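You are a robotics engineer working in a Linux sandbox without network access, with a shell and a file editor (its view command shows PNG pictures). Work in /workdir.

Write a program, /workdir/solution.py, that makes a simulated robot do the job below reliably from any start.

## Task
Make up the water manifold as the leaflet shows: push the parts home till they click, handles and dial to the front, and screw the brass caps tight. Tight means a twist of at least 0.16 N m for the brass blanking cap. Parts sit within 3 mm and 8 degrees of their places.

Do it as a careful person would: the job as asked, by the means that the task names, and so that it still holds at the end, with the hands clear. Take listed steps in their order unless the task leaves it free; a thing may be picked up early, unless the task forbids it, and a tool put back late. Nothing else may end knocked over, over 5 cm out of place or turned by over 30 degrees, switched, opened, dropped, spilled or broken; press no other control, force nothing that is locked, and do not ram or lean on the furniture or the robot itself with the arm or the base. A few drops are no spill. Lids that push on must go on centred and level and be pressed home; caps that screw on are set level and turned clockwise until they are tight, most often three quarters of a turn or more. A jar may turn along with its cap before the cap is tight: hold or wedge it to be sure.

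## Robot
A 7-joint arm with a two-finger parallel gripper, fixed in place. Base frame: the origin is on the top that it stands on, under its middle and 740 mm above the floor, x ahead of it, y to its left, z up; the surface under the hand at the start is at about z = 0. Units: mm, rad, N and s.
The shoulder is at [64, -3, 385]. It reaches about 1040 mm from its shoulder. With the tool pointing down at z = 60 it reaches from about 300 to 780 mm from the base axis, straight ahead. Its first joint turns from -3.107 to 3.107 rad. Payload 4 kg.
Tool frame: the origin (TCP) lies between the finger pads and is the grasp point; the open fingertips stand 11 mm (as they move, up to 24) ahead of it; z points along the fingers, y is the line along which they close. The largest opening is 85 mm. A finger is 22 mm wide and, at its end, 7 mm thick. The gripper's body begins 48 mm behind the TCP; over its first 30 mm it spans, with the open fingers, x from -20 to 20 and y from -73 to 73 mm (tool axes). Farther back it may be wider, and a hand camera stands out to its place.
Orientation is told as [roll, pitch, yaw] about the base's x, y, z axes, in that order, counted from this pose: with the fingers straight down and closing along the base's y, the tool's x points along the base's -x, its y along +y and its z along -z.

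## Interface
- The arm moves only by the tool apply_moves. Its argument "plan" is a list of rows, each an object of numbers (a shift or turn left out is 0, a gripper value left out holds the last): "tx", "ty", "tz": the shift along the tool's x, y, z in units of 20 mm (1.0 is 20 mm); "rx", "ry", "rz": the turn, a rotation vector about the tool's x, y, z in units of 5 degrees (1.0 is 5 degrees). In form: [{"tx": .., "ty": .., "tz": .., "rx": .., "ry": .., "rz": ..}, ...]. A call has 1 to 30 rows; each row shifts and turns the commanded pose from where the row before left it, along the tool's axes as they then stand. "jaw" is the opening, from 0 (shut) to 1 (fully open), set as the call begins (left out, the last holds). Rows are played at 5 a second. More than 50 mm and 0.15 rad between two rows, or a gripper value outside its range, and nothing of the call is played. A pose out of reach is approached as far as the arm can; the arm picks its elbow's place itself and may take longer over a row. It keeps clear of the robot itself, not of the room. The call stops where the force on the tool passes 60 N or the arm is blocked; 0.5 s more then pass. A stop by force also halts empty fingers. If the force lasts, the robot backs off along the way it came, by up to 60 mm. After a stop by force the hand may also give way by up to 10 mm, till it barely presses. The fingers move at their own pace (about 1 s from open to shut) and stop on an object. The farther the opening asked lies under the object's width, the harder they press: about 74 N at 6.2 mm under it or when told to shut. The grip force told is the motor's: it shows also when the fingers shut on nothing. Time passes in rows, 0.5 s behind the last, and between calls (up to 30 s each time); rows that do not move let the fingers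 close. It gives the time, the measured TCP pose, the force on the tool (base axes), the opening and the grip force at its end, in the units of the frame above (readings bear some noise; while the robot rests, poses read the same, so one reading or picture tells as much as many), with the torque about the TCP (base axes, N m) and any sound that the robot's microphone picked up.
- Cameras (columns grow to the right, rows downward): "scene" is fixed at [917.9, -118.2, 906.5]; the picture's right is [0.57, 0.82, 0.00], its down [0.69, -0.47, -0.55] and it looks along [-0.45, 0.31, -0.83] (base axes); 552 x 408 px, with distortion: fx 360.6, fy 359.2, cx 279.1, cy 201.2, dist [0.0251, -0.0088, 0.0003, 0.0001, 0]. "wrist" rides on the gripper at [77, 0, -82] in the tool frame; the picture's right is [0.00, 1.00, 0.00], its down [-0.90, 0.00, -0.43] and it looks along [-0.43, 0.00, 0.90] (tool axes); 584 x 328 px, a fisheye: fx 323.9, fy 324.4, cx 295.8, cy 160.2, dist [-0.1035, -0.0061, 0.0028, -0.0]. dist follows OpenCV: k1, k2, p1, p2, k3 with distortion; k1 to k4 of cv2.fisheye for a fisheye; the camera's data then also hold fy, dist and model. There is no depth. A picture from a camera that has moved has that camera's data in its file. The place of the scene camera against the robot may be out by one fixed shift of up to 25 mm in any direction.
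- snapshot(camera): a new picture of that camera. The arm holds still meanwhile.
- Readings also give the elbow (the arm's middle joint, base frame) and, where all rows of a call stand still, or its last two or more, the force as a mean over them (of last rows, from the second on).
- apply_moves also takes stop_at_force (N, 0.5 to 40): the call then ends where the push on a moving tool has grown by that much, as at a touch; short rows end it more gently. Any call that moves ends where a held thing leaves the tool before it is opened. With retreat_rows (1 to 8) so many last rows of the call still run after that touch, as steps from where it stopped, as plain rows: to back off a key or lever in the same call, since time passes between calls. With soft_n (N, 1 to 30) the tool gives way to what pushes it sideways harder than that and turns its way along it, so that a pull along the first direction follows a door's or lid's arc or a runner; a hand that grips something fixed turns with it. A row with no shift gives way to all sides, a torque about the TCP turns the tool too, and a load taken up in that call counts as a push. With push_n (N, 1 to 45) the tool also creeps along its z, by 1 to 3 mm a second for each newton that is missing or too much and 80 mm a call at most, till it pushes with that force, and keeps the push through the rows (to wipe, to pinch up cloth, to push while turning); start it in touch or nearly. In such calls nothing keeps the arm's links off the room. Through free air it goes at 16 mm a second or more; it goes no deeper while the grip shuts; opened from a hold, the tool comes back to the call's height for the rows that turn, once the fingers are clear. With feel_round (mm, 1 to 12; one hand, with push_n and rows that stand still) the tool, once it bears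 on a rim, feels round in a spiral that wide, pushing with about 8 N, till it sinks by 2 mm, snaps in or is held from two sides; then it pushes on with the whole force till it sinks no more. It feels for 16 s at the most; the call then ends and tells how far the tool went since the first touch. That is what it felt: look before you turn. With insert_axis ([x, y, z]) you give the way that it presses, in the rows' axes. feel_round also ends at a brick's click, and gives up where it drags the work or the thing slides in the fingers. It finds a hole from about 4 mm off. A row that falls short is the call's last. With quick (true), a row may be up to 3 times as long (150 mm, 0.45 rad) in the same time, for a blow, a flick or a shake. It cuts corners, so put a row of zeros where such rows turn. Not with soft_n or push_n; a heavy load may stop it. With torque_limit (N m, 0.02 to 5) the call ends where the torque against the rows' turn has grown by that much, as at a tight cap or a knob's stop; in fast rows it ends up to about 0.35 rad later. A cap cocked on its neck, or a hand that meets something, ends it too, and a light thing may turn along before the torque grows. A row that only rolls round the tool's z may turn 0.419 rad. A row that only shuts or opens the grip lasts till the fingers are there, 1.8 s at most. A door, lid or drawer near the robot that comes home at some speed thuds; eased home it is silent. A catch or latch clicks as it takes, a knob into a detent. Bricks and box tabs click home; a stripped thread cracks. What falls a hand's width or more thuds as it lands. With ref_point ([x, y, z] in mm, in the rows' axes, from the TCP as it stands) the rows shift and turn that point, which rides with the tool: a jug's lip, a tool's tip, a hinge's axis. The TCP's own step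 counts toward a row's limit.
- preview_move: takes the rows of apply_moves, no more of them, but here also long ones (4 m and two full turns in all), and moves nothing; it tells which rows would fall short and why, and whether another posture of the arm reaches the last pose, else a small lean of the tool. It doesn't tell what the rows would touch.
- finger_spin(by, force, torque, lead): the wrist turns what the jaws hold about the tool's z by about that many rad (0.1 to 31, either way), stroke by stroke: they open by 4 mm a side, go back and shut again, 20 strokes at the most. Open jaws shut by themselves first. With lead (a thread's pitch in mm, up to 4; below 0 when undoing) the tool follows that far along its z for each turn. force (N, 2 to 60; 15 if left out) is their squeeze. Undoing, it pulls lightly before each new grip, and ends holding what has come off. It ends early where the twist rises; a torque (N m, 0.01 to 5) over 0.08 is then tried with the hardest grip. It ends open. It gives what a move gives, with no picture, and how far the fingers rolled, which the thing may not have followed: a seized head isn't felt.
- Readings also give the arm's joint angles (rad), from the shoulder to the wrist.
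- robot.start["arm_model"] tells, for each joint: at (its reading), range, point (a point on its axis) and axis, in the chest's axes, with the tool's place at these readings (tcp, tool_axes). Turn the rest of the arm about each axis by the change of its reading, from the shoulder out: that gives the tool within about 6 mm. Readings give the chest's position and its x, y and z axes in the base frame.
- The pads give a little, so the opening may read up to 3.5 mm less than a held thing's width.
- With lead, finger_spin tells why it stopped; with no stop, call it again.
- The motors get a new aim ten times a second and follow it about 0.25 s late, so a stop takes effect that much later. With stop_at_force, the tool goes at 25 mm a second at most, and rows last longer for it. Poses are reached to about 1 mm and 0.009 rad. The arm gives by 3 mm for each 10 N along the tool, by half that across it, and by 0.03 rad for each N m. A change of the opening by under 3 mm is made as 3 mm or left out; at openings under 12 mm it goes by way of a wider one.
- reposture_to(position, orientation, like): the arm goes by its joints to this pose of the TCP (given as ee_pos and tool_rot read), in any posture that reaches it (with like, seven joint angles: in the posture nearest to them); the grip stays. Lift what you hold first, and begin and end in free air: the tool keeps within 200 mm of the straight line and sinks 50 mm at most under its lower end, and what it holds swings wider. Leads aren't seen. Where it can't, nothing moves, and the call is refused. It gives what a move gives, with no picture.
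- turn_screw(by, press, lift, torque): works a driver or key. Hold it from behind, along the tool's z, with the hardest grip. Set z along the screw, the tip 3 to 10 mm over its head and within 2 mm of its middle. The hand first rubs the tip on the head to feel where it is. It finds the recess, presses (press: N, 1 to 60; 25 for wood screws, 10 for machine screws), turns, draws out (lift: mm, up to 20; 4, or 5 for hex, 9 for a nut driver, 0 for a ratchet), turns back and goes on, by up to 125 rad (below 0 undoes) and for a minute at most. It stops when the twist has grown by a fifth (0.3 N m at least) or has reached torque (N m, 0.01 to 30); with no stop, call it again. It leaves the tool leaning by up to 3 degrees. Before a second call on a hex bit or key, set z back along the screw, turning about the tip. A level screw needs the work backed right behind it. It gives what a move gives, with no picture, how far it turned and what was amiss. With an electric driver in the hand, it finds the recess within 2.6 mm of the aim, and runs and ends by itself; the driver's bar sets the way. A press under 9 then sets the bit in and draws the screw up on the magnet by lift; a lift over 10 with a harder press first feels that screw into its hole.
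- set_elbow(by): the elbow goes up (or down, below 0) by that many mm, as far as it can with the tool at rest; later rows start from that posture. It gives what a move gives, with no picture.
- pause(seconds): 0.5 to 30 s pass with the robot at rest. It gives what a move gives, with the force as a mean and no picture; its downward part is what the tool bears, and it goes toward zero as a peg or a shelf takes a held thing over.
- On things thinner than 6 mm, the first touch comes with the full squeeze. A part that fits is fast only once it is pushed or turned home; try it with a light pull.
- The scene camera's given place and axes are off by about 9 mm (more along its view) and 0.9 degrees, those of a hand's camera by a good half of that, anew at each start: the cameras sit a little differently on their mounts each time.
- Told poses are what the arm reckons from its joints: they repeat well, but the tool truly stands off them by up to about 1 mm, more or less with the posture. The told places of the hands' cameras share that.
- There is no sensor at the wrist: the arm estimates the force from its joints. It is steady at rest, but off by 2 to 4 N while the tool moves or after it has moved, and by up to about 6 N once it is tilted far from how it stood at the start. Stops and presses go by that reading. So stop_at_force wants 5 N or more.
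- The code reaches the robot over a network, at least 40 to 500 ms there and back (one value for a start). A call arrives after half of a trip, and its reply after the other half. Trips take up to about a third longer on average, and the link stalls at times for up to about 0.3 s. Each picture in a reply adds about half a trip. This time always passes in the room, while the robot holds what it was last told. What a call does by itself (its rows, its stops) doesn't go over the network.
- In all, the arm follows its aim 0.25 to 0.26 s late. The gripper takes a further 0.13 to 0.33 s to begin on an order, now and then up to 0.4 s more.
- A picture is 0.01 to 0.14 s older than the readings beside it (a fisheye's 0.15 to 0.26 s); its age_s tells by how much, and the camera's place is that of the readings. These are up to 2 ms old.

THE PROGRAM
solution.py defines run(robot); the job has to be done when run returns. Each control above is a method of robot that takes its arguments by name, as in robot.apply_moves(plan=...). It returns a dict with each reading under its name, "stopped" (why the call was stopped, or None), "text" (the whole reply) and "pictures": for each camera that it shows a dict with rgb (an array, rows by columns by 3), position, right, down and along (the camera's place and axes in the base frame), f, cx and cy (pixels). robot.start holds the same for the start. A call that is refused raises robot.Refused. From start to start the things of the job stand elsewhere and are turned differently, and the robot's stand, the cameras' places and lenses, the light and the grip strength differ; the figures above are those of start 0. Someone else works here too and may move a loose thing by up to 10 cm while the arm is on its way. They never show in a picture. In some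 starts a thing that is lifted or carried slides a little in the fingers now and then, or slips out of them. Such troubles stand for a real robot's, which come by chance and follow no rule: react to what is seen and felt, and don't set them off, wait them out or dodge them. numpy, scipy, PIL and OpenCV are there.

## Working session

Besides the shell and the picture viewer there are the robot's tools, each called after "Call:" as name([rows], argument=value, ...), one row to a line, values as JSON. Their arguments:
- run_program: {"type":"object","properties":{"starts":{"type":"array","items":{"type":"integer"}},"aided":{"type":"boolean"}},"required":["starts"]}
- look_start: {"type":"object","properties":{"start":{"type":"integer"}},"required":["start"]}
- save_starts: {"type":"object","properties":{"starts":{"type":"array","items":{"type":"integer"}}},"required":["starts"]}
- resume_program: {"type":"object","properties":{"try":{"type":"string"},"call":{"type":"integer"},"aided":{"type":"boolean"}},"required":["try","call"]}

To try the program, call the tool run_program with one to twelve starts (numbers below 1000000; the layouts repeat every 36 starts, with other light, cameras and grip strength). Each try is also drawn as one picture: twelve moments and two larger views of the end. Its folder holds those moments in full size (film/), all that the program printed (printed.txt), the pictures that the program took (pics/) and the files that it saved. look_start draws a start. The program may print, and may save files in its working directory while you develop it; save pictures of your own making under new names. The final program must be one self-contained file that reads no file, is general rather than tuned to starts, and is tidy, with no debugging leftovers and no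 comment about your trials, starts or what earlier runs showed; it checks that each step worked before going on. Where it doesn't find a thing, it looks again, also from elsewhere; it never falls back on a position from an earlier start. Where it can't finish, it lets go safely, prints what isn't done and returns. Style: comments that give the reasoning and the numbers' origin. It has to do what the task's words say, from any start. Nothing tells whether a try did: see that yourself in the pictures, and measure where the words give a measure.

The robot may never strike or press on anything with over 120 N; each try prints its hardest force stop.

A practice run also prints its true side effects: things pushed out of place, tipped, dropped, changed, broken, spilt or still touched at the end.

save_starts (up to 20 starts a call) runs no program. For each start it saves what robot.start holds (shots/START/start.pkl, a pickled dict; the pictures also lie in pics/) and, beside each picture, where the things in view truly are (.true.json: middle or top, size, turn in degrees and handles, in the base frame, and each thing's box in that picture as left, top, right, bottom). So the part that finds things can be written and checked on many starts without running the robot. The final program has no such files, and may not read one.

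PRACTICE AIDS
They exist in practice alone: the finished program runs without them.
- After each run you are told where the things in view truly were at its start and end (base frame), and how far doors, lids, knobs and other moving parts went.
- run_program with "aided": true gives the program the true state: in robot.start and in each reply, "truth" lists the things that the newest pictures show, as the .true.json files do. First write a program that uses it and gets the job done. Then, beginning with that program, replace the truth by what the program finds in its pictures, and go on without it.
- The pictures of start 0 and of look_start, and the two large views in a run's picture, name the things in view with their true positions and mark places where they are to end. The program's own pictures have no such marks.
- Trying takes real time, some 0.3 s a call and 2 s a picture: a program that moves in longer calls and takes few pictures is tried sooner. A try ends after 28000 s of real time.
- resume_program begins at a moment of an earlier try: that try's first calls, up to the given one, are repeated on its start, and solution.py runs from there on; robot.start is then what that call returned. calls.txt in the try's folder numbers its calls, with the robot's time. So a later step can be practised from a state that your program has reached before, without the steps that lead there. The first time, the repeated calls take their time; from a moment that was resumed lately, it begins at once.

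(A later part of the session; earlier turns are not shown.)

Call:
resume_program(try="066_start241", call=500, aided=true)

```text
start 241: the program ran to its end; ended at 1177 s after 6 calls; force stops 0; side effects: none; picture: runs/082_start241/film.png
truly, at the start (base frame, mm): long copper pipe middle [649.0, 228.0, 54.0], turned -135.0 degrees; short copper pipe middle [547.0, 126.0, 39.0], turned -135.0 degrees; long copper pipe middle [615.0, 194.0, 54.0], turned -135.0 degrees; short copper pipe middle [581.0, 160.0, 39.0], turned -135.0 degrees; blue service valve middle [200.0, -72.0, 15.0], turned 32.0 degrees; red service valve middle [146.0, -321.0, 14.0], turned -169.0 degrees; green service valve middle [372.0, -77.0, 14.0], turned 131.0 degrees; brass blanking cap middle [289.0, -220.0, 9.0], turned -61.0 degrees; brass blanking cap middle [129.0, -213.0, 9.0], turned 158.0 degrees; brass blanking cap middle [36.0, -306.0, 9.0], turned -154.0 degrees; straight coupler middle [570.0, 291.0, 13.0], turned 14.0 degrees; test gauge middle [640.0, 78.0, 12.0], turned -174.0 degrees; manifold leaflet middle [516.0, -232.0, 133.0], turned -130.0 degrees
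truly, at the end (base frame, mm): long copper pipe middle [419.0, 117.0, 97.0], turned -128.0 degrees; long copper pipe middle [325.0, 24.0, 97.0], turned -145.0 degrees; short copper pipe middle [372.0, 71.0, 82.0], turned -137.0 degrees; blue service valve middle [414.0, 122.0, 153.0], turned -135.0 degrees; red service valve middle [367.0, 76.0, 123.0], turned -135.0 degrees; green service valve middle [320.0, 29.0, 153.0], turned -135.0 degrees; brass blanking cap middle [372.0, 71.0, 154.0], turned 179.0 degrees; brass blanking cap middle [419.0, 117.0, 191.0], turned -112.0 degrees; brass blanking cap middle [36.0, -306.0, 9.0], turned -154.0 degrees; straight coupler middle [279.0, -23.0, 117.0], turned -47.0 degrees; test gauge middle [640.0, 78.0, 12.0], turned -174.0 degrees; manifold leaflet middle [516.0, -232.0, 133.0], turned -130.0 degrees
#502 low [422.2, 118.2, 213.1] [1.5, 2.8, 5.6] [-0.47, -0.31, 0.19] 31.6  
held {((418.0, 117.0, 194.0), 0, -110.0), ((414.0, 122.0, 153.0), 0, -135.0)}
#503 44 [422.2, 118.2, 213.0] [-0.1, 1.8, 2.5] [-0.56, -0.14, 0.23] 44.5  
 {((414.0, 122.0, 153.0), 0, -135.0), ((419.0, 117.0, 191.0), 0, -112.0)}
#503 DONE t=1177 cpu=1 pics=0
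```

```bash
cd /workdir; ls; wc -l src/*.py; cat mk.sh
```

```text
__pycache__
base1.py
build.sh
cam0.py
dev.py
e1.py
e10.py
e11.py
e12.py
e13.py
e14.py
e2.py
e3.py
e4.py
e5.py
e6.py
e7.py
e8.py
e9.py
ecom.py
ed.py
kin0.py
lc.sh
lg.sh
lib0.py
lint.py
m0.npy
mk.sh
mkdrop.sh
mkres.py
o1.txt
o2.txt
pics
runs
sheet.py
shots
solution.py
src
src_033
src_045
src_055
src_056
src_057
src_058
src_062
src_063
src_064
start0
t.py
t1.py
t10.py
t11.py
t12.py
t13.py
t14.py
t15.py
t16.py
t17.py
t18.py
t19.py
t2.py
t20.py
t21.py
t22.py
t23.py
t24.py
t25.py
t26.py
t27.py
t3.py
t30.py
t31.py
t32.py
t33.py
t4.py
t40.py
t41.py
t42.py
t5.py
t50.py
t51.py
t52.py
t53.py
t54.py
t55.py
t56.py
t57.py
t58.py
t59.py
t6.py
t60.py
t61.py
t62.py
t63.py
t64.py
t65.py
t66.py
t67.py
t68.py
t69.py
t7.py
t70.py
t71.py
t72.py
t73.py
t74.py
t75.py
t76.py
t77.py
t78.py
t79.py
t8.py
t80.py
t81.py
t82.py
t83.py
t84.py
t85.py
t9.py
tab.py
truth
v
vis0.py
    25 src/d_drop.py
    52 src/d_gather.py
    12 src/d_hand.py
    31 src/d_proxy.py
    32 src/d_truth.py
    42 src/d_wrap.py
   386 src/s1_model.py
   376 src/s2_arm.py
   424 src/s3_vis.py
   331 src/s3b_scene.py
   309 src/s4_plan.py
   404 src/s5_job.py
  2424 total
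#!/bin/sh
cd /workdir && cat src/s1_model.py src/s2_arm.py src/s3_vis.py src/s3b_scene.py src/s4_plan.py src/s5_job.py $1 > solution.py && python -m py_compile solution.py && (python -m pyflakes solution.py 2>/dev/null | head; wc -l solution.py)
```

```bash
cd /workdir; cat src/s5_job.py
```

```text
# ---------------------------------------------------------------------------- the job

TIGHT = 0.3                     # N m: the 0.16 that is asked for, and the wrist's friction
TRIES = 8
FRONT_TOLERANCE = 4 * DEG       # 8 degrees are allowed; a look is good to about 1


def kit():
    """The parts in the leaflet's order, each with its port's place and the height of its foot."""
    pipes = [pipe("long pipe", 96), pipe("short pipe", 66), pipe("long pipe", 96), pipe("short pipe", 66)]
    fittings = [valve("blue"), valve("red"), valve("green"), coupler()]
    ends = [cap(), cap(), cap(), gauge()]
    for x, lower, middle, upper in zip(PORTS, pipes, fittings, ends):
        lower.place = x, PORT_FLOOR
        middle.place = x, PORT_FLOOR + lower.length - SOCKET_DEPTH
        upper.place = x, middle.place[1] + middle.length - (CAP_SET if upper.kind == "cap" else SOCKET_DEPTH)
        upper.base = middle
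    # The red valve is the lowest, so its cap goes on while its neighbours leave the most room.
    return pipes + fittings + [ends[1], ends[0], ends[2], ends[3]]


class Job:
    def __init__(self, robot):
        self.parts = kit()
        self.scene = Scene(robot, self.parts)
        self.arm, self.camera = self.scene.arm, self.scene.camera
        self.planner = Planner(self.arm)
        self.held = None            # the part in the hand, and the hold with which it was taken
        self.done = []
        self.clicks_due = 0         # how many clicks the present step has to make
        self.pushes_unanswered = 0  # how often it has given the firmest push and heard no click

    def run(self):
        self.persist(self.scene.survey)
        for part in self.parts:
            part.seat = self.scene.manifold.pose @ shift([part.place[0], 0, part.place[1]]) @ turn(-Z * np.pi / 2)
        for part in self.parts:
            self.arm.sounds, self.planner.tried = "", []
            self.clicks_due, self.pushes_unanswered = int(part.kind != "cap"), 0
            self.persist(self.mount, part)
            self.done.append(part)

    def persist(self, step, *arguments):
        """Tries a step until it works.  Every try begins with an empty hand and a new look."""
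        tries_left = TRIES
        while True:
            try:
                return step(*arguments)
            except Trouble as trouble:
                print("trouble:", trouble)
                self.recover()
                # A long search that has failed is not worth repeating as often.
                tries_left -= 3 if isinstance(trouble, Lost) else 1
                if tries_left <= 0:
                    raise

    def mount(self, part):
        if part.kind == "cap" and (part.seated or "pop" in self.arm.sounds or not part.base.seated):
            self.restore_valve(part)
        for _ in range(6):
            if not part.seated:
                self.bring(part)
        if not part.seated:
            raise Trouble(f"the {part.name} is still not within the hand's reach")
        if part.kind == "cap":
            self.screw(part)
        else:
            self.secure(part)

    # ------------------------------------------------------------------------ carrying

    def bring(self, part):
        """Sets the part loosely on its seat or, if it lies awkwardly for that, gets it to a better spot."""
        self.scene.inspect(part)
        # The hand keeps ample room round it, and less only where it has to.
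        if not (any(self.put_on_seat(part, margin) or self.put_aside(part, margin) for margin in (7, 2.5))
                or self.make_room(part) or self.push_out(part) or self.put_aside(part, 1)):
            raise Trouble(f"the hand finds no hold on the {part.name}")

    def put_on_seat(self, part, margin):
        start = self.arm.pose, self.arm.angles
        plan = not self.scene.leans(part) and self.planner.fitting(part, part.pose, part.seat, start, margin)
        if plan:
            self.pick(part, plan[0])
            if part.kind == "cap":
                self.set_cap(plan[1])
            else:
                self.insert(plan[1])
            part.seated, part.turned = True, 0
            self.release(plan[1].copy())
        return bool(plan)

    def make_room(self, part):
        """Puts aside a loose part that lies so near to this one that it may be in the hand's way."""
        for other in self.parts:
            if other is not part and not other.seated and other.gap(carry(part.pose, part.skin), 40).min() < 40:
                self.scene.inspect(other)
                if self.put_aside(other, 2.5):
                    return True
        return False

    def push_out(self, part):
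        plan = self.planner.pushing(part)
        if plan:
            self.planner.tried.append(plan[0])
            self.arm.go(shift(Z * 30) @ plan[0], 0)
            if self.arm.feel(self.arm.aim(plan[0]), TOUCH, step=3) and self.arm.pose[2, 3] > plan[0][2, 3] + 5:
                raise Trouble(f"the hand met something beside the {part.name}")
            self.arm.feel(shift((plan[1] - plan[0])[:3, 3]) @ self.arm.pose, TOUCH + 2)
            self.arm.move(shift(Z * 30) @ self.arm.pose)
        return bool(plan)

    def put_aside(self, part, margin):
        plan = self.planner.resting(part, part.seat, self.scene.manifold.pose, (self.arm.pose, self.arm.angles), margin)
        if plan:
            self.pick(part, plan[0])
            self.set_down(plan[1])
        return bool(plan)

    def pick(self, part, hold):
        arm = self.arm
        self.planner.tried.append(hold.tool)
        arm.go(hold.hover, hold.opening)
        if not self.scene.bears_out(part, self.camera.shoot()):
            part.pose = None
            raise Trouble(f"the {part.name} is no longer where it was")
        part.in_doubt = True
        # The fingertips may well meet the bench at the very end.
        touched = arm.feel(hold.tool @ shift(-Z * 12), TOUCH + 2) or arm.feel(arm.aim(hold.tool), TOUCH + 2, step=3)
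        if touched and np.linalg.norm(difference(arm.measured, hold.tool)[0]) > 4:
            arm.move(hold.hover)
            raise Trouble(f"the hand met something on its way to the {part.name}")
        arm.grip(0)
        if abs(arm.width - hold.width + 1) > 4:
            width = arm.width
            arm.grip(hold.opening)
            arm.move(hold.hover)
            raise Trouble(f"the jaws closed to {width:.0f} mm, which is not the {part.name}")
        # The jaws have centred the part between them; the other way it lies as far off as the hand stands.
        hold.tool = hold.tool @ shift(difference(hold.tool, arm.measured)[0] * [1, 0, 1])
        hold.width = arm.width
        if part.kind == "cap":
            hold.view = self.camera.shoot()
        self.held, part.pose, part.seated, part.in_doubt = (part, hold), None, False, False
        arm.load = carry(np.linalg.inv(hold.tool) @ hold.part_pose, part.skin)
        if arm.feel(hold.lifted, 25):
            raise Trouble(f"the {part.name} is caught")

    def carry_to(self, placed):
        """Carries the held part to above a pose.  Returns the tool pose that puts it there."""
        part, hold = self.held
        goal = hold.tool_for(placed)
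        self.planner.tried.append(goal)
        self.arm.go(shift(Z * ABOVE) @ goal)
        if self.arm.width < hold.width - 4:
            raise Trouble(f"the {part.name} has slipped out")
        return goal

    def release(self, placed):
        arm = self.arm
        part, hold = self.held
        arm.grip(min(hold.width + 13, OPEN))
        self.held, arm.load, part.pose = None, None, placed
        arm.move(shift(Z * 60) @ arm.pose)

    def set_down(self, placed):
        goal = self.carry_to(placed)
        self.arm.feel(shift(Z * 4) @ goal, TOUCH) or self.arm.feel(shift(-Z * 8) @ goal, TOUCH, step=2)
        self.release(placed)

    def lower(self, goal, *heights):
        """Lowers the hand to each of these heights above a pose.  Returns the height of a touch, or 0."""
        for height in heights:
            near = height < 5
            if self.arm.feel(self.arm.aim(shift(Z * height) @ goal), TOUCH - near, step=1.5 if near else 3):
                return self.arm.measured[2, 3] - goal[2, 3]
        return 0

    def insert(self, placed):
        """Lowers the held part into its socket, in which it slides freely up to the last millimetre."""
        arm, goal, half_way = self.arm, self.carry_to(placed), SOCKET_DEPTH / 2 + 1
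        if self.lower(goal, 36, 29, 7) > half_way:
            arm.play([arm.pose] * 5, push_n=10, feel_round=6, insert_axis=(-arm.pose[2, :3]).tolist())
            if arm.measured[2, 3] > goal[2, 3] + half_way:
                arm.move(shift(Z * 30) @ arm.pose)
                raise Trouble(f"the {self.held[0].name} does not go onto its seat")

    def set_cap(self, placed):
        """Lowers the held cap half way over its thread; once let go it slides down the rest by itself.

        Farther down the thread pulls it to the middle, and the hand would then pull the valve askew.
        So would a cap that has slid in the fingers.
        """
        (cap, hold), goal = self.held, self.carry_to(placed)
        touch = self.lower(goal, 20, 12)
        if not touch and has_slid(Thing("cap", cap.solids, hold.part_pose), hold.view, self.camera.shoot()):
            raise Trouble("the cap has slid in the fingers")
        if (touch or self.lower(goal, 7.5, 2.5)) > 4 and not self.is_threaded():
            self.arm.move(shift(Z * 30) @ self.arm.pose)
            raise Trouble("the cap does not go onto its thread")

    def is_threaded(self):
        """Whether the held cap has caught its thread, by a pull well under the 15 N that lift a valve off."""
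        start = self.arm.pose
        if self.open_joints <= 0 and not self.arm.feel(shift(Z * 5) @ start, TOUCH, step=1) and self.open_joints <= 0:
            return False
        self.arm.move(start)
        return True

    def recover(self):
        """Leaves the hand empty and in free air.  A part that it still holds is put back where it was."""
        arm = self.arm
        arm.pose = arm.measured
        if self.held:
            hold = self.held[1]
            try:
                if arm.width > hold.width - 4 and arm.opening == 0:
                    self.set_down(hold.part_pose)
            except Trouble as trouble:
                print("trouble:", trouble)
        if self.held or arm.opening < arm.width - 1:
            self.held, arm.load = None, None
            arm.grip(min(arm.width + 13, OPEN))
        if arm.pose[2, 3] < 280:
            ways = [straight(arm.pose, goal, 17) for goal in (shift(Z * 50) @ arm.pose, arm.pose @ shift(-Z * 50))]
            arm.play(max(ways, key=lambda way: arm.clearance(way, round(arm.width), limit=10).sum()))

    # ------------------------------------------------------------------------ making fast

    @property
    def open_joints(self):
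        """How many push fits have yet to click.  One that is pulled askew comes apart with a pop."""
        return self.clicks_due + self.arm.sounds.count("pop") - self.arm.sounds.count("snap")

    def take_top(self, part, hold):
        """Brings the open jaws round the upper end of a seated part."""
        arm, depth = self.arm, part.top_hold[1]
        self.planner.tried.append(hold.tool)
        arm.go(shift(Z * (depth + 25)) @ hold.tool, hold.opening)
        if arm.feel(shift(Z * 10) @ hold.tool, TOUCH + 2) or arm.feel(arm.aim(hold.tool), TOUCH + 2):
            raise Trouble(f"the hand met something at the {part.name}")

    def leave_top(self, part):
        self.arm.move(shift(Z * (part.top_hold[1] + 25)) @ self.arm.pose)

    def secure(self, part):
        """Turns a seated part to the front and presses it home."""
        if part.has_front:
            self.turn_to_front(part)
        if self.open_joints > 0:
            self.press(part)
            if part.has_front and abs(self.scene.measure_front(part)) > 1.5 * FRONT_TOLERANCE:
                raise Trouble(f"the {part.name} has turned under the push")

    def turn_to_front(self, part):
        arm = self.arm
        for _ in range(8):
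            error, fast = self.scene.measure_front(part), self.open_joints <= 0
            if abs(error) < FRONT_TOLERANCE * (1.5 if fast else 1):
                return
            hold, path = self.planner.turning(part, -error)
            self.take_top(part, hold)
            arm.grip(0 if fast else hold.width - 4)
            # A part that has clicked does not turn, so it is drawn out of its catch first.
            while self.open_joints <= 0 and arm.pose[2, 3] < hold.tool[2, 3] + 15:
                arm.play([shift(Z * 1.5) @ arm.pose] * 2)
            if self.open_joints <= 0:
                raise Trouble(f"the {part.name} does not come out of its catch")
            arm.follow([shift(Z * 3 * fast) @ pose for pose in path])
            arm.grip(hold.opening)
            self.leave_top(part)
        raise Trouble(f"the {part.name} does not turn to the front")

    def press(self, part):
        """Pushes on the part's upper end with the shut fingertips until all joints below have clicked."""
        arm = self.arm
        tool = self.planner.pressing(part)
        self.planner.tried.append(tool)
        arm.go(shift(Z * 32) @ tool, 0)
        touched = arm.feel(shift(Z * 6) @ tool, TOUCH)
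        idle = arm.force
        if not (touched or arm.feel(arm.aim(shift(-Z * 9) @ tool), TOUCH, step=2)):
            part.pose, part.seated = None, False
            raise Trouble(f"the {part.name} is not on its seat")
        first, drift = arm.pose, np.zeros(3)
        while self.open_joints > 0 and arm.force[2] < FIRM - 2:
            if not -4 < arm.measured[2, 3] - tool[2, 3] < 12 or arm.pose[2, 3] < tool[2, 3] - 35:
                break
            # The arm gives sideways under a push, and 5 N from the side undo a joint.  So the hand
            # follows the side force, and goes on drifting that way (it takes 0.5 mm for each N).
            side = (arm.force - idle) * [1, 1, 0]
            drift = (drift + 0.12 * side).clip(-1.5, 1.5)
            down = min(7, FIRM - arm.force[2]) * SPRING
            if arm.play([shift(drift + 0.2 * side - Z * down) @ arm.pose] * 2):
                break
        height = arm.measured[2, 3] - tool[2, 3]
        arm.follow(straight(arm.pose, first, 6) + straight(first, shift(Z * 32) @ first, 12))
        if abs(height) > 3.5:
            raise Trouble(f"the {part.name} stands {height:.0f} mm off its height")
        if self.open_joints > 0:
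            # Two clicks at once may sound as one, so what stays silent under two such pushes is home.
            self.pushes_unanswered += 1
            if self.pushes_unanswered < 2:
                raise Trouble(f"the {part.name} has not clicked")
            self.clicks_due -= self.open_joints

    def spin(self, cap):
        """Turns a cap on its valve, stroke by stroke.  Tells whether the twist rose to TIGHT.

        A hand that is 1 mm off the cap's axis wrenches the valve out of its catch.  But shut jaws
        pull the hand onto that axis, so it is learnt from where they stand, at each end of each stroke.
        """
        arm, hold = self.arm, self.planner.screwing(cap)
        self.take_top(cap, hold)
        start, stroke = hold.tool, turn(Z * STROKE)
        free_run = 2 * np.pi * CAP_TRAVEL / PITCH - 0.8
        pops, tight = arm.sounds.count("pop"), False

        def centred(share):
            closing = arm.measured[:3, 1]
            return shift(share * closing * (closing @ (arm.measured - start)[:3, 3])) @ start

        for pose in (stroke, np.eye(4)):
            arm.roll(start @ pose)
            arm.grip(hold.width - 3)
            start = centred(1)
            arm.grip(hold.opening)
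        while not tight and cap.turned < free_run + 8 and arm.sounds.count("pop") == pops:
            arm.roll(start)
            arm.grip(hold.width - 3)
            if arm.width < hold.width - 2.5:
                break
            start = centred(0.3)
            if cap.turned < free_run - 0.1:
                # This light grip slips before it could strip a thread that is tight sooner.
                angle = min(STROKE, free_run - cap.turned)
                arm.roll(start @ turn(Z * angle) @ shift(Z * PITCH * angle / (2 * np.pi)))
                start = centred(0.3)
            else:
                angle = 1
                tight = "torque asked for" in (arm.call("finger_spin", by=angle, torque=TIGHT, lead=PITCH) or "")
                arm.pose, arm.opening = arm.measured, arm.width
            cap.turned += angle
            arm.grip(hold.opening)
        arm.grip(hold.opening)
        self.leave_top(cap)
        return tight and arm.sounds.count("pop") == pops

    def screw(self, cap):
        """Screws a cap tight, and checks that it has gone down its thread and that its valve has held."""
        pops = self.arm.sounds.count("pop")
        tight = self.open_joints <= 0 and self.spin(cap)
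        depth = self.scene.measure_depth(cap)
        if self.arm.sounds.count("pop") > pops or not self.valve_holds(cap):
            cap.turned -= STROKE
            raise Trouble(f"the {cap.base.name} has come loose")
        if depth < CAP_TRAVEL - 3:
            self.take_off(cap)
            raise Trouble("the cap has not gone down its thread")
        if not tight:
            cap.turned -= 4
            raise Trouble("the cap does not get tight")

    def valve_holds(self, cap):
        return self.open_joints <= 0 and abs(self.scene.measure_front(cap.base)) < 1.75 * FRONT_TOLERANCE

    def restore_valve(self, cap):
        """Fits a valve anew that has come loose or turned.  It does not click home with its cap on."""
        if not cap.base.seated:
            if cap.seated:
                cap.pose, cap.seated = None, False
            self.clicks_due += 1 - self.open_joints
            self.mount(cap.base)
        elif not self.valve_holds(cap):
            if cap.seated:
                self.take_off(cap)
            self.secure(cap.base)

    def take_off(self, cap):
        """Unscrews a cap and sets it on the bench.  Under a push a loose valve follows by about a third."""
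        arm, hold = self.arm, self.planner.screwing(cap)
        self.take_top(cap, hold)
        for _ in range(int(2 * max(cap.turned, 0) / STROKE) + 4):
            arm.roll(hold.tool @ turn(Z * STROKE))
            arm.grip(0)
            arm.play([arm.pose] * 2 + straight(arm.pose, hold.tool, 30), push_n=12)
            arm.grip(hold.opening)
            arm.move(hold.tool)
        self.leave_top(cap)
        cap.pose, cap.turned = cap.seat.copy(), 0
        if not any(self.put_aside(cap, margin) for margin in (7, 2.5)):
            raise Trouble("the hand finds no way to take the cap off")


def run(robot):
    job = Job(robot)
    try:
        job.run()
    except Trouble:
        print("not done:", ", ".join(part.name for part in job.parts if not (part in job.done and part.seated)))
    else:
        print("the manifold is made up")
```

```bash
cd /workdir; cat src/s3b_scene.py
```

```text
# ---------------------------------------------------------------------------- finding things

# Least matches with which a thing counts as seen.  Things that are really there score about twice
# as much; paint spots, shadows and the bench's edge may match in colour, but not in their edges.
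LEAST_SCORE, LEAST_COLOUR, LEAST_EDGE = 0.5, 0.25, 0.36
CLOSE = 220             # distance for a close look, at which a pixel is 0.7 mm


class Scene:
    """Where the things are, as far as the pictures have shown."""

    def __init__(self, robot, parts):
        self.parts = parts
        self.manifold, self.rack, self.walls, self.leaflet = manifold(), rack(), walls(), leaflet()
        self.fixtures = [stand(), self.manifold, self.rack, self.leaflet]
        self.arm = Arm(robot, self.obstacles)
        self.camera = Camera(self.arm)
        self.mirages = []           # (part, place) where a far look showed what a close one did not

    def known(self, but=None):
        return [t for t in self.fixtures + self.parts if t.pose is not None and t is not but]

    def missing(self):
        return [part for part in self.parts if part.pose is None]

    def obstacles(self):
        if self.leaflet.pose is None:
            return self.known() + [floor_space(290)] + [self.walls] * (self.walls.pose is not None)
        return self.known() + [self.walls] + [floor_space(100)] * bool(self.missing() and self.arm.load is None)

    def on_manifold(self, point):
        return carry(self.manifold.pose, np.array([point], float))[0]

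    def holes(self):
        return carry(self.manifold.pose, np.array(RACK_HOLES))

    def ground(self, point):
        """The height of the wood under a point: the bench, the board or the rack."""
        eye = carry(np.linalg.inv(self.manifold.pose), point[None])[0] * [1, 1, 0] + 100 * Z
        return 100 - min(100, *(thing.solids[-1].entry(eye, -Z[None])[0] for thing in (self.manifold, self.rack)))

    def proposals(self, thing, chart):
        """Poses worth trying for a thing, each with a bias for the likelier ones."""
        rests = list(thing.rests.values()) if isinstance(thing, Part) else [np.eye(4)]
        found = [(score, 0.15 * (rest is rests[0]), pose)
                 for rest in rests for score, pose in chart.search(thing, rest)]
        found.sort(key=lambda item: -item[0] - item[1])
        found = [item[1:] for item in found[:4] if item[0] > max(LEAST_SCORE, found[0][0] - 0.35)]
        if isinstance(thing, Part):
            found = [(bias, shift(Z * self.ground((pose @ thing.bounds.pose)[:3, 3])) @ pose) for bias, pose in found]
        if thing.kind == "gauge":
            found += [(0, pose @ turn(Z * np.pi)) for _, pose in found]
        if thing.kind == "pipe":
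            found += [(0.15, shift(hole)) for hole in self.holes() if chart.covers(hole)]
        if thing.pose is not None:
            found.append((0.25, thing.pose))
        return found

    def identify(self, thing, chart):
        """Gives the thing the pose that the chart's views bear out best, or None.  Tells whether it has one."""
        results, others = [], self.known(but=thing)
        for bias, thing.pose in self.proposals(thing, chart):
            taken = gaps([t for t in others if isinstance(t, Part)], thing.middle[None], 5)[0] < 3
            if taken or any(t is thing and np.linalg.norm(place - thing.middle) < 30 for t, place in self.mirages):
                continue
            views = [view for view in chart.views if view.shows(thing.middle[None], others)[0]] or chart.views
            views = sorted(views, key=lambda view: np.linalg.norm(view.eye - thing.middle))[:3]
            reach = 2 * chart.step
            colour, edge = refine(thing, views, others, (reach, reach, 0, 0.15), finest=reach / 20)
            if colour > LEAST_COLOUR and edge > LEAST_EDGE:
                results.append((colour + edge + bias, thing.pose))
        thing.pose = max(results, key=lambda result: result[0])[1] if results else None
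        return thing.pose is not None

    def survey(self):
        """Finds everything, from high above at first, and calibrates the camera on the way."""
        views = self.find_manifold()
        self.find_leaflet(views)
        for _ in range(2):
            close = []
            for spin in (0, -1.7, 1.7):
                upright = from_polar(to_polar(self.manifold.pose @ DOWN)[0], 400, 0, 0, 0, spin)
                sight = (upright @ self.camera.in_tool)[:3, 2]
                close.append(self.camera.look(self.on_manifold(PORT_MOUTH * Z), 240, sight, spin))
            if calibrate(self.camera, self.manifold, close, views) < 0.7:
                break
        else:
            raise Trouble("the ports do not show where they should, so the camera is not calibrated")
        self.rack.pose = self.walls.pose = self.manifold.pose
        refine(self.leaflet, views + close, self.known(but=self.leaflet), (24, 24, 0, 0.08), finest=1)
        # Only a slanting look tells the long pipes from the short ones.
        views.append(self.look_aslant(self.rack.middle + 40 * Z, 300, self.manifold.pose[:3, 1]))
        self.find_parts(views + close)

    def look_aslant(self, target, distance, line, slant=0.5):
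        """Looks down along a level line, from the side away from the robot."""
        return self.camera.look(target, distance, unit(-Z - slant * line * np.sign(line @ (target - SHOULDER))))

    def find_manifold(self):
        views = []
        # The walls are not known yet, but there is room straight ahead and where the arm stands now.
        for bearing in to_polar(self.arm.pose)[0] * np.array([0, 0.5, 1]):
            # Upright, the camera looks back at the near half of the bench; leaning, at the far half.
            for reach, lean in ((400, 0), (330, -28 * DEG)):
                self.arm.go(from_polar(bearing, reach, 420, 0, lean, 0), OPEN)
                views.append(self.camera.shoot())
            self.camera.learn_wood(views)
            if self.identify(self.manifold, Chart(views, self.known(), np.eye(4), ((-100, -750), (950, 750)), 8)):
                break
        else:
            raise Trouble("the manifold is not to be seen")
        # Only the small blue inlet tells its two ends apart, which wants a nearer look.
        views.append(self.camera.look(self.on_manifold(PORT_MOUTH * Z), 400))
        results = []
        for self.manifold.pose in (self.manifold.pose, self.manifold.pose @ turn(Z * np.pi)):
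            results.append((refine(self.manifold, views, [], (16, 16, 0, 0.05), finest=1)[0], self.manifold.pose))
        self.manifold.pose = self.rack.pose = self.walls.pose = max(results, key=lambda result: result[0])[1]
        return views

    def find_leaflet(self, views):
        """The leaflet stands behind the manifold.  It is the only tall thing, and it is easily pushed over."""
        for x in (0, -250, 250):
            try:
                views.append(self.camera.look(self.on_manifold((x, 230, 90)), 520))
            except NoWay:
                continue
            chart = Chart(views, self.known(), self.manifold.pose, ((-600, -100), (600, 600)), 12)
            if self.identify(self.leaflet, chart):
                return
        raise Trouble("the leaflet is not to be seen")

    def measure_leaflet(self):
        """The leaflet is light, so a part that has fallen or been pushed against it may have shifted it."""
        views = []
        for end in carry(self.leaflet.pose, lattice((-120, 120), [0], [140])):
            with contextlib.suppress(NoWay):
                views.append(self.camera.look(end, 520))
        refine(self.leaflet, views, self.known(but=self.leaflet), (24, 24, 0, 0.08), finest=1)

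    def find_parts(self, views, near=None):
        """Finds the missing parts in these views, or else in new ones from afar and at last from nearer by."""
        self.spot_parts(views)
        for distance in (480, 300):
            self.search_bench(views, self.manifold.middle if near is None else near, distance)
            lost, views = self.missing(), []
            if not lost:
                return
            # A part that has been taken for another one hides the true one, so all are sought anew.
            for part in self.parts:
                if not part.seated:
                    part.pose = None
        raise Lost("not to be seen: " + ", ".join(part.name for part in lost))

    def search_bench(self, views, near, distance):
        """Takes pictures of what the views have not shown, beginning near a point, until no part is missing."""
        cells = carry(self.manifold.pose, lattice(*(np.arange(a, b, 30) for a, b in list(zip(*BENCH))[:2]), [22]))
        behind_card = ~in_sight(cells, self.leaflet.middle + 900 * Z, [self.leaflet])
        cells = cells[(gaps(self.known(), cells, 9) > 8) & ~behind_card]
        while self.missing():
            for view in views:
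                range_, drop = np.linalg.norm(cells - view.eye, axis=1), view.eye[2] - 22
                seen = view.shows(cells, self.known(), rim=20) & (range_ < 1.4 * distance) & (range_ < 1.4 * drop)
                cells = cells[~seen]
            if not len(cells):
                return
            around = np.linalg.norm(cells[:, None] - cells, axis=-1) < distance / 3
            best = np.argmax(around.sum(1) ** 0.5 - np.linalg.norm(cells - near, axis=1) / 40)
            target, cells = cells[around[best]].mean(0), cells[np.linalg.norm(cells - cells[best], axis=1) > 65]
            try:
                views = [self.camera.look(target, distance)]
            except NoWay:
                continue
            self.check_others(views[0])
            self.spot_parts(views)

    def spot_parts(self, views):
        if not views:
            return
        chart = Chart(views, self.known(), self.manifold.pose, BENCH, 3.5)
        # A part that would also fit a piece of another one is sought after that one.
        order = ("valve", "coupler", "gauge", "cap", "pipe")
        for part in sorted(self.missing(), key=lambda part: (order.index(part.kind), -part.length)):
            if self.identify(part, chart):
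                chart.cover(part)

    def bears_out(self, part, view):
        """False where the view shows the part's place well, and the part is not there."""
        seen = Thing(part.name, part.solids, part.pose)
        others = self.known(but=part)
        sketch = Sketch(seen, view, others)
        if sketch.share < 0.6 or sketch.area < 80:
            return True
        return sum(refine(seen, [view], others, (5, 5, 0, 0), finest=1.5)) > 0.2

    def check_others(self, view, but=None):
        """A loose part that a view does not bear out has been moved, and counts as missing."""
        for part in self.parts:
            if part is not but and part.pose is not None and not part.seated and not self.bears_out(part, view):
                part.pose = None

    def inspect(self, part):
        """Measures a loose part from close by.  Parts that have left their places are found anew."""
        self.mirages = []
        for _ in range(4):
            near = self.arm.pose[:3, 3]
            if self.missing() or self.leaflet.gap(carry(part.pose, part.skin), 15).min() < 15:
                self.measure_leaflet()
            if self.missing():
                self.find_parts([], near)
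            middle, views = part.middle, self.look_closely(part)
            for view in views:
                self.check_others(view, but=part)
            if not self.missing() and np.linalg.norm(part.middle - middle) < 40:
                if part.in_doubt or self.leans(part) or not self.lies_plainly(part):
                    self.measure_from_sides(part, views)
                if part.kind == "cap":
                    self.tell_cap_end(part, views)
                return
            self.find_parts(views, middle)
        raise Trouble(f"a close look does not bear out the {part.name}")

    def chart_round(self, part, middle, views):
        return Chart(views, self.known(but=part), shift(middle * [1, 1, 0]), ((-90, -90), (90, 90)), 3)

    def look_closely(self, part):
        """Takes close views of a part until they bear it out.  If they do not, it counts as missing."""
        pose, middle, views = part.pose, part.middle, []
        standing_pipe = part.kind == "pipe" and is_upright(pose)
        line = self.manifold.pose[:3, 1] if standing_pipe else unit(np.cross(Z, middle - SHOULDER))
        for slant in (0.5, 0, -0.5) if standing_pipe else (0, 0.5, -0.5):
            part.pose = pose
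            with contextlib.suppress(NoWay):
                views.append(self.look_aslant(middle, CLOSE, line, slant))
                # A cap's outline hardly tells from one side how it lies.
                if len(views) > (part.kind == "cap") and self.identify(part, self.chart_round(part, middle, views)):
                    return views
        part.pose = None
        self.mirages.append((part, middle))
        return views

    def leans(self, part):
        """Whether a part touches something else, and so may not rest as it would on the bare bench."""
        standing_pipe = part.kind == "pipe" and is_upright(part.pose)
        return not standing_pipe and gaps(self.known(but=part), carry(part.pose, part.skin), 3).min() < 1.5

    def lies_plainly(self, part):
        """Whether one look is enough to tell the part's height, slant and front."""
        if part.kind == "pipe" and is_upright(part.pose):
            return np.linalg.norm(self.holes() - part.pose[:3, 3], axis=1).min() < 5
        # From above the gauge's faces look alike when it is on edge, and so do a valve's slants on its lever.
        return not {"gauge": abs(part.pose[2, 0]) < 0.5, "valve": abs(part.pose[2, 0]) > 0.5}.get(part.kind)

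    def side_looks(self, part, line):
        """Close views of a part from both ends of a level line; each is only taken when it is asked for."""
        for side in (-0.8, 0.8):
            with contextlib.suppress(NoWay):
                yield self.camera.look(part.middle, CLOSE, unit(side * unit(line * [1, 1, 0]) - Z))

    def measure_from_sides(self, part, views):
        """Finds what does not show from above: a part's way of resting, or its height and slant where it leans."""
        upright, others, first, results = is_upright(part.pose), self.known(but=part), part.pose, []
        views = views + list(self.side_looks(part, first[:3, 0] if upright else np.cross(Z, first[:3, 2])))
        chart, part.pose = self.chart_round(part, part.middle, views), None
        if self.identify(part, chart) and not self.leans(part):
            return
        poses = [first] + [first @ turn(Z * np.pi)] * (part.kind == "gauge")
        for pose, (rise, reach) in itertools.product(poses, [(0, (4, 4, 4, 0.08)), (18, (12, 12, 20, 0.16))]):
            part.pose = shift(Z * rise) @ pose
            match = refine(part, views, others, reach, finest=0.3, slant=0 if is_upright(pose) else reach[2] / 40)
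            results.append((sum(match), part.pose))
        part.pose = max(results, key=lambda result: result[0])[1]

    def tell_cap_end(self, cap, views):
        """A cap has the same outline either way round, but its top is smooth and its mouth is not.

        Seen aslant, a smooth fit leaves under 3 % of the brightness on the top and over 7 % in the mouth.
        """
        disc = lattice(*[spaced(-11, 11, 1)] * 2, [0])
        disc = disc[np.linalg.norm(disc, axis=1) < 11]
        x, y, _ = disc.T
        smooth, upright, doubt = np.c_[x ** 0, x, y, x * x, x * y, y * y], is_upright(cap.pose), 0
        for view in itertools.chain(views, self.side_looks(cap, cap.pose[:3, 0 if upright else 2])):
            for end, outwards in ((0, -1), (cap.length, 1)):
                points = carry(cap.pose, disc + Z * end)
                facing = outwards * cap.pose[:3, 2] @ unit(view.eye - cap.middle)
                if 0.45 < facing < 0.94 and view.shows(points, self.known(but=cap)).all():
                    light = view.sample(cv2.GaussianBlur(log_colours(view.rgb)[..., 0], (0, 0), 0.7), points)
                    rough = np.std(light - smooth @ np.linalg.lstsq(smooth, light, rcond=None)[0])
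                    doubt += outwards * np.log(max(rough, 0.02) / 0.045)
            if upright and abs(doubt) > 0.6:
                break
        if doubt > 0:
            cap.pose = cap.pose @ upside_down(cap.length)

    def looks_at_seat(self, part, from_above):
        """Sets of views of a seated part; each is only taken when it is asked for."""
        for slants in [(0,)] * from_above + [(-0.6, 0.6), (-0.9, 0, 0.9)]:
            yield [self.camera.look(part.middle, CLOSE, unit(s * self.manifold.pose[:3, 1] - Z)) for s in slants]

    def measure_depth(self, cap):
        """How far a seated cap has gone down its thread.  One that is not there counts as lost."""
        for views in self.looks_at_seat(cap, from_above=False):
            cap.pose = shift(-Z * CAP_TRAVEL / 2) @ cap.seat
            colour, edge = refine(cap, views, self.known(but=cap), (3, 3, 10, 0))
            if colour > LEAST_COLOUR and edge > LEAST_EDGE:
                cap.pose[:2, 3] = cap.seat[:2, 3]
                return cap.seat[2, 3] - cap.pose[2, 3]
        cap.pose, cap.seated = None, False
        raise Trouble("the cap does not show on its valve")

    def measure_front(self, part):
        """How far a seated valve or gauge is turned from the front.  One that is not there counts as lost."""
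        # From straight above a valve's lever shows best, unless a cap hides it; the gauge's faces do not show.
        capped = any(other.base is part and other.seated for other in self.parts)
        for views in self.looks_at_seat(part, from_above=part.kind == "valve" and not capped):
            mark, body = Thing("mark", part.solids[-2:]), Thing("body", part.solids[:-2], part.seat)
            others, results = self.known(but=part) + [body], []
            for angle in range(0, 360, 12):
                mark.pose = part.seat @ turn(Z * angle * DEG)
                sketches = [Sketch(mark, view, others) for view in views]
                results.append((sum(s.colour_match(mark.pose) + s.edge_match(mark.pose) for s in sketches), mark.pose))
            mark.pose = max(results, key=lambda result: result[0])[1]
            colour, edge = refine(mark, views, others, (4, 4, 0, 0.3), finest=0.05)
            angle = difference(part.seat, mark.pose)[1][2]
            if colour > LEAST_COLOUR and edge > LEAST_EDGE:
                part.pose = part.seat @ turn(Z * angle)
                return angle
        part.pose, part.seated = None, False
        raise Trouble(f"the {part.name} does not show on its seat")
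```

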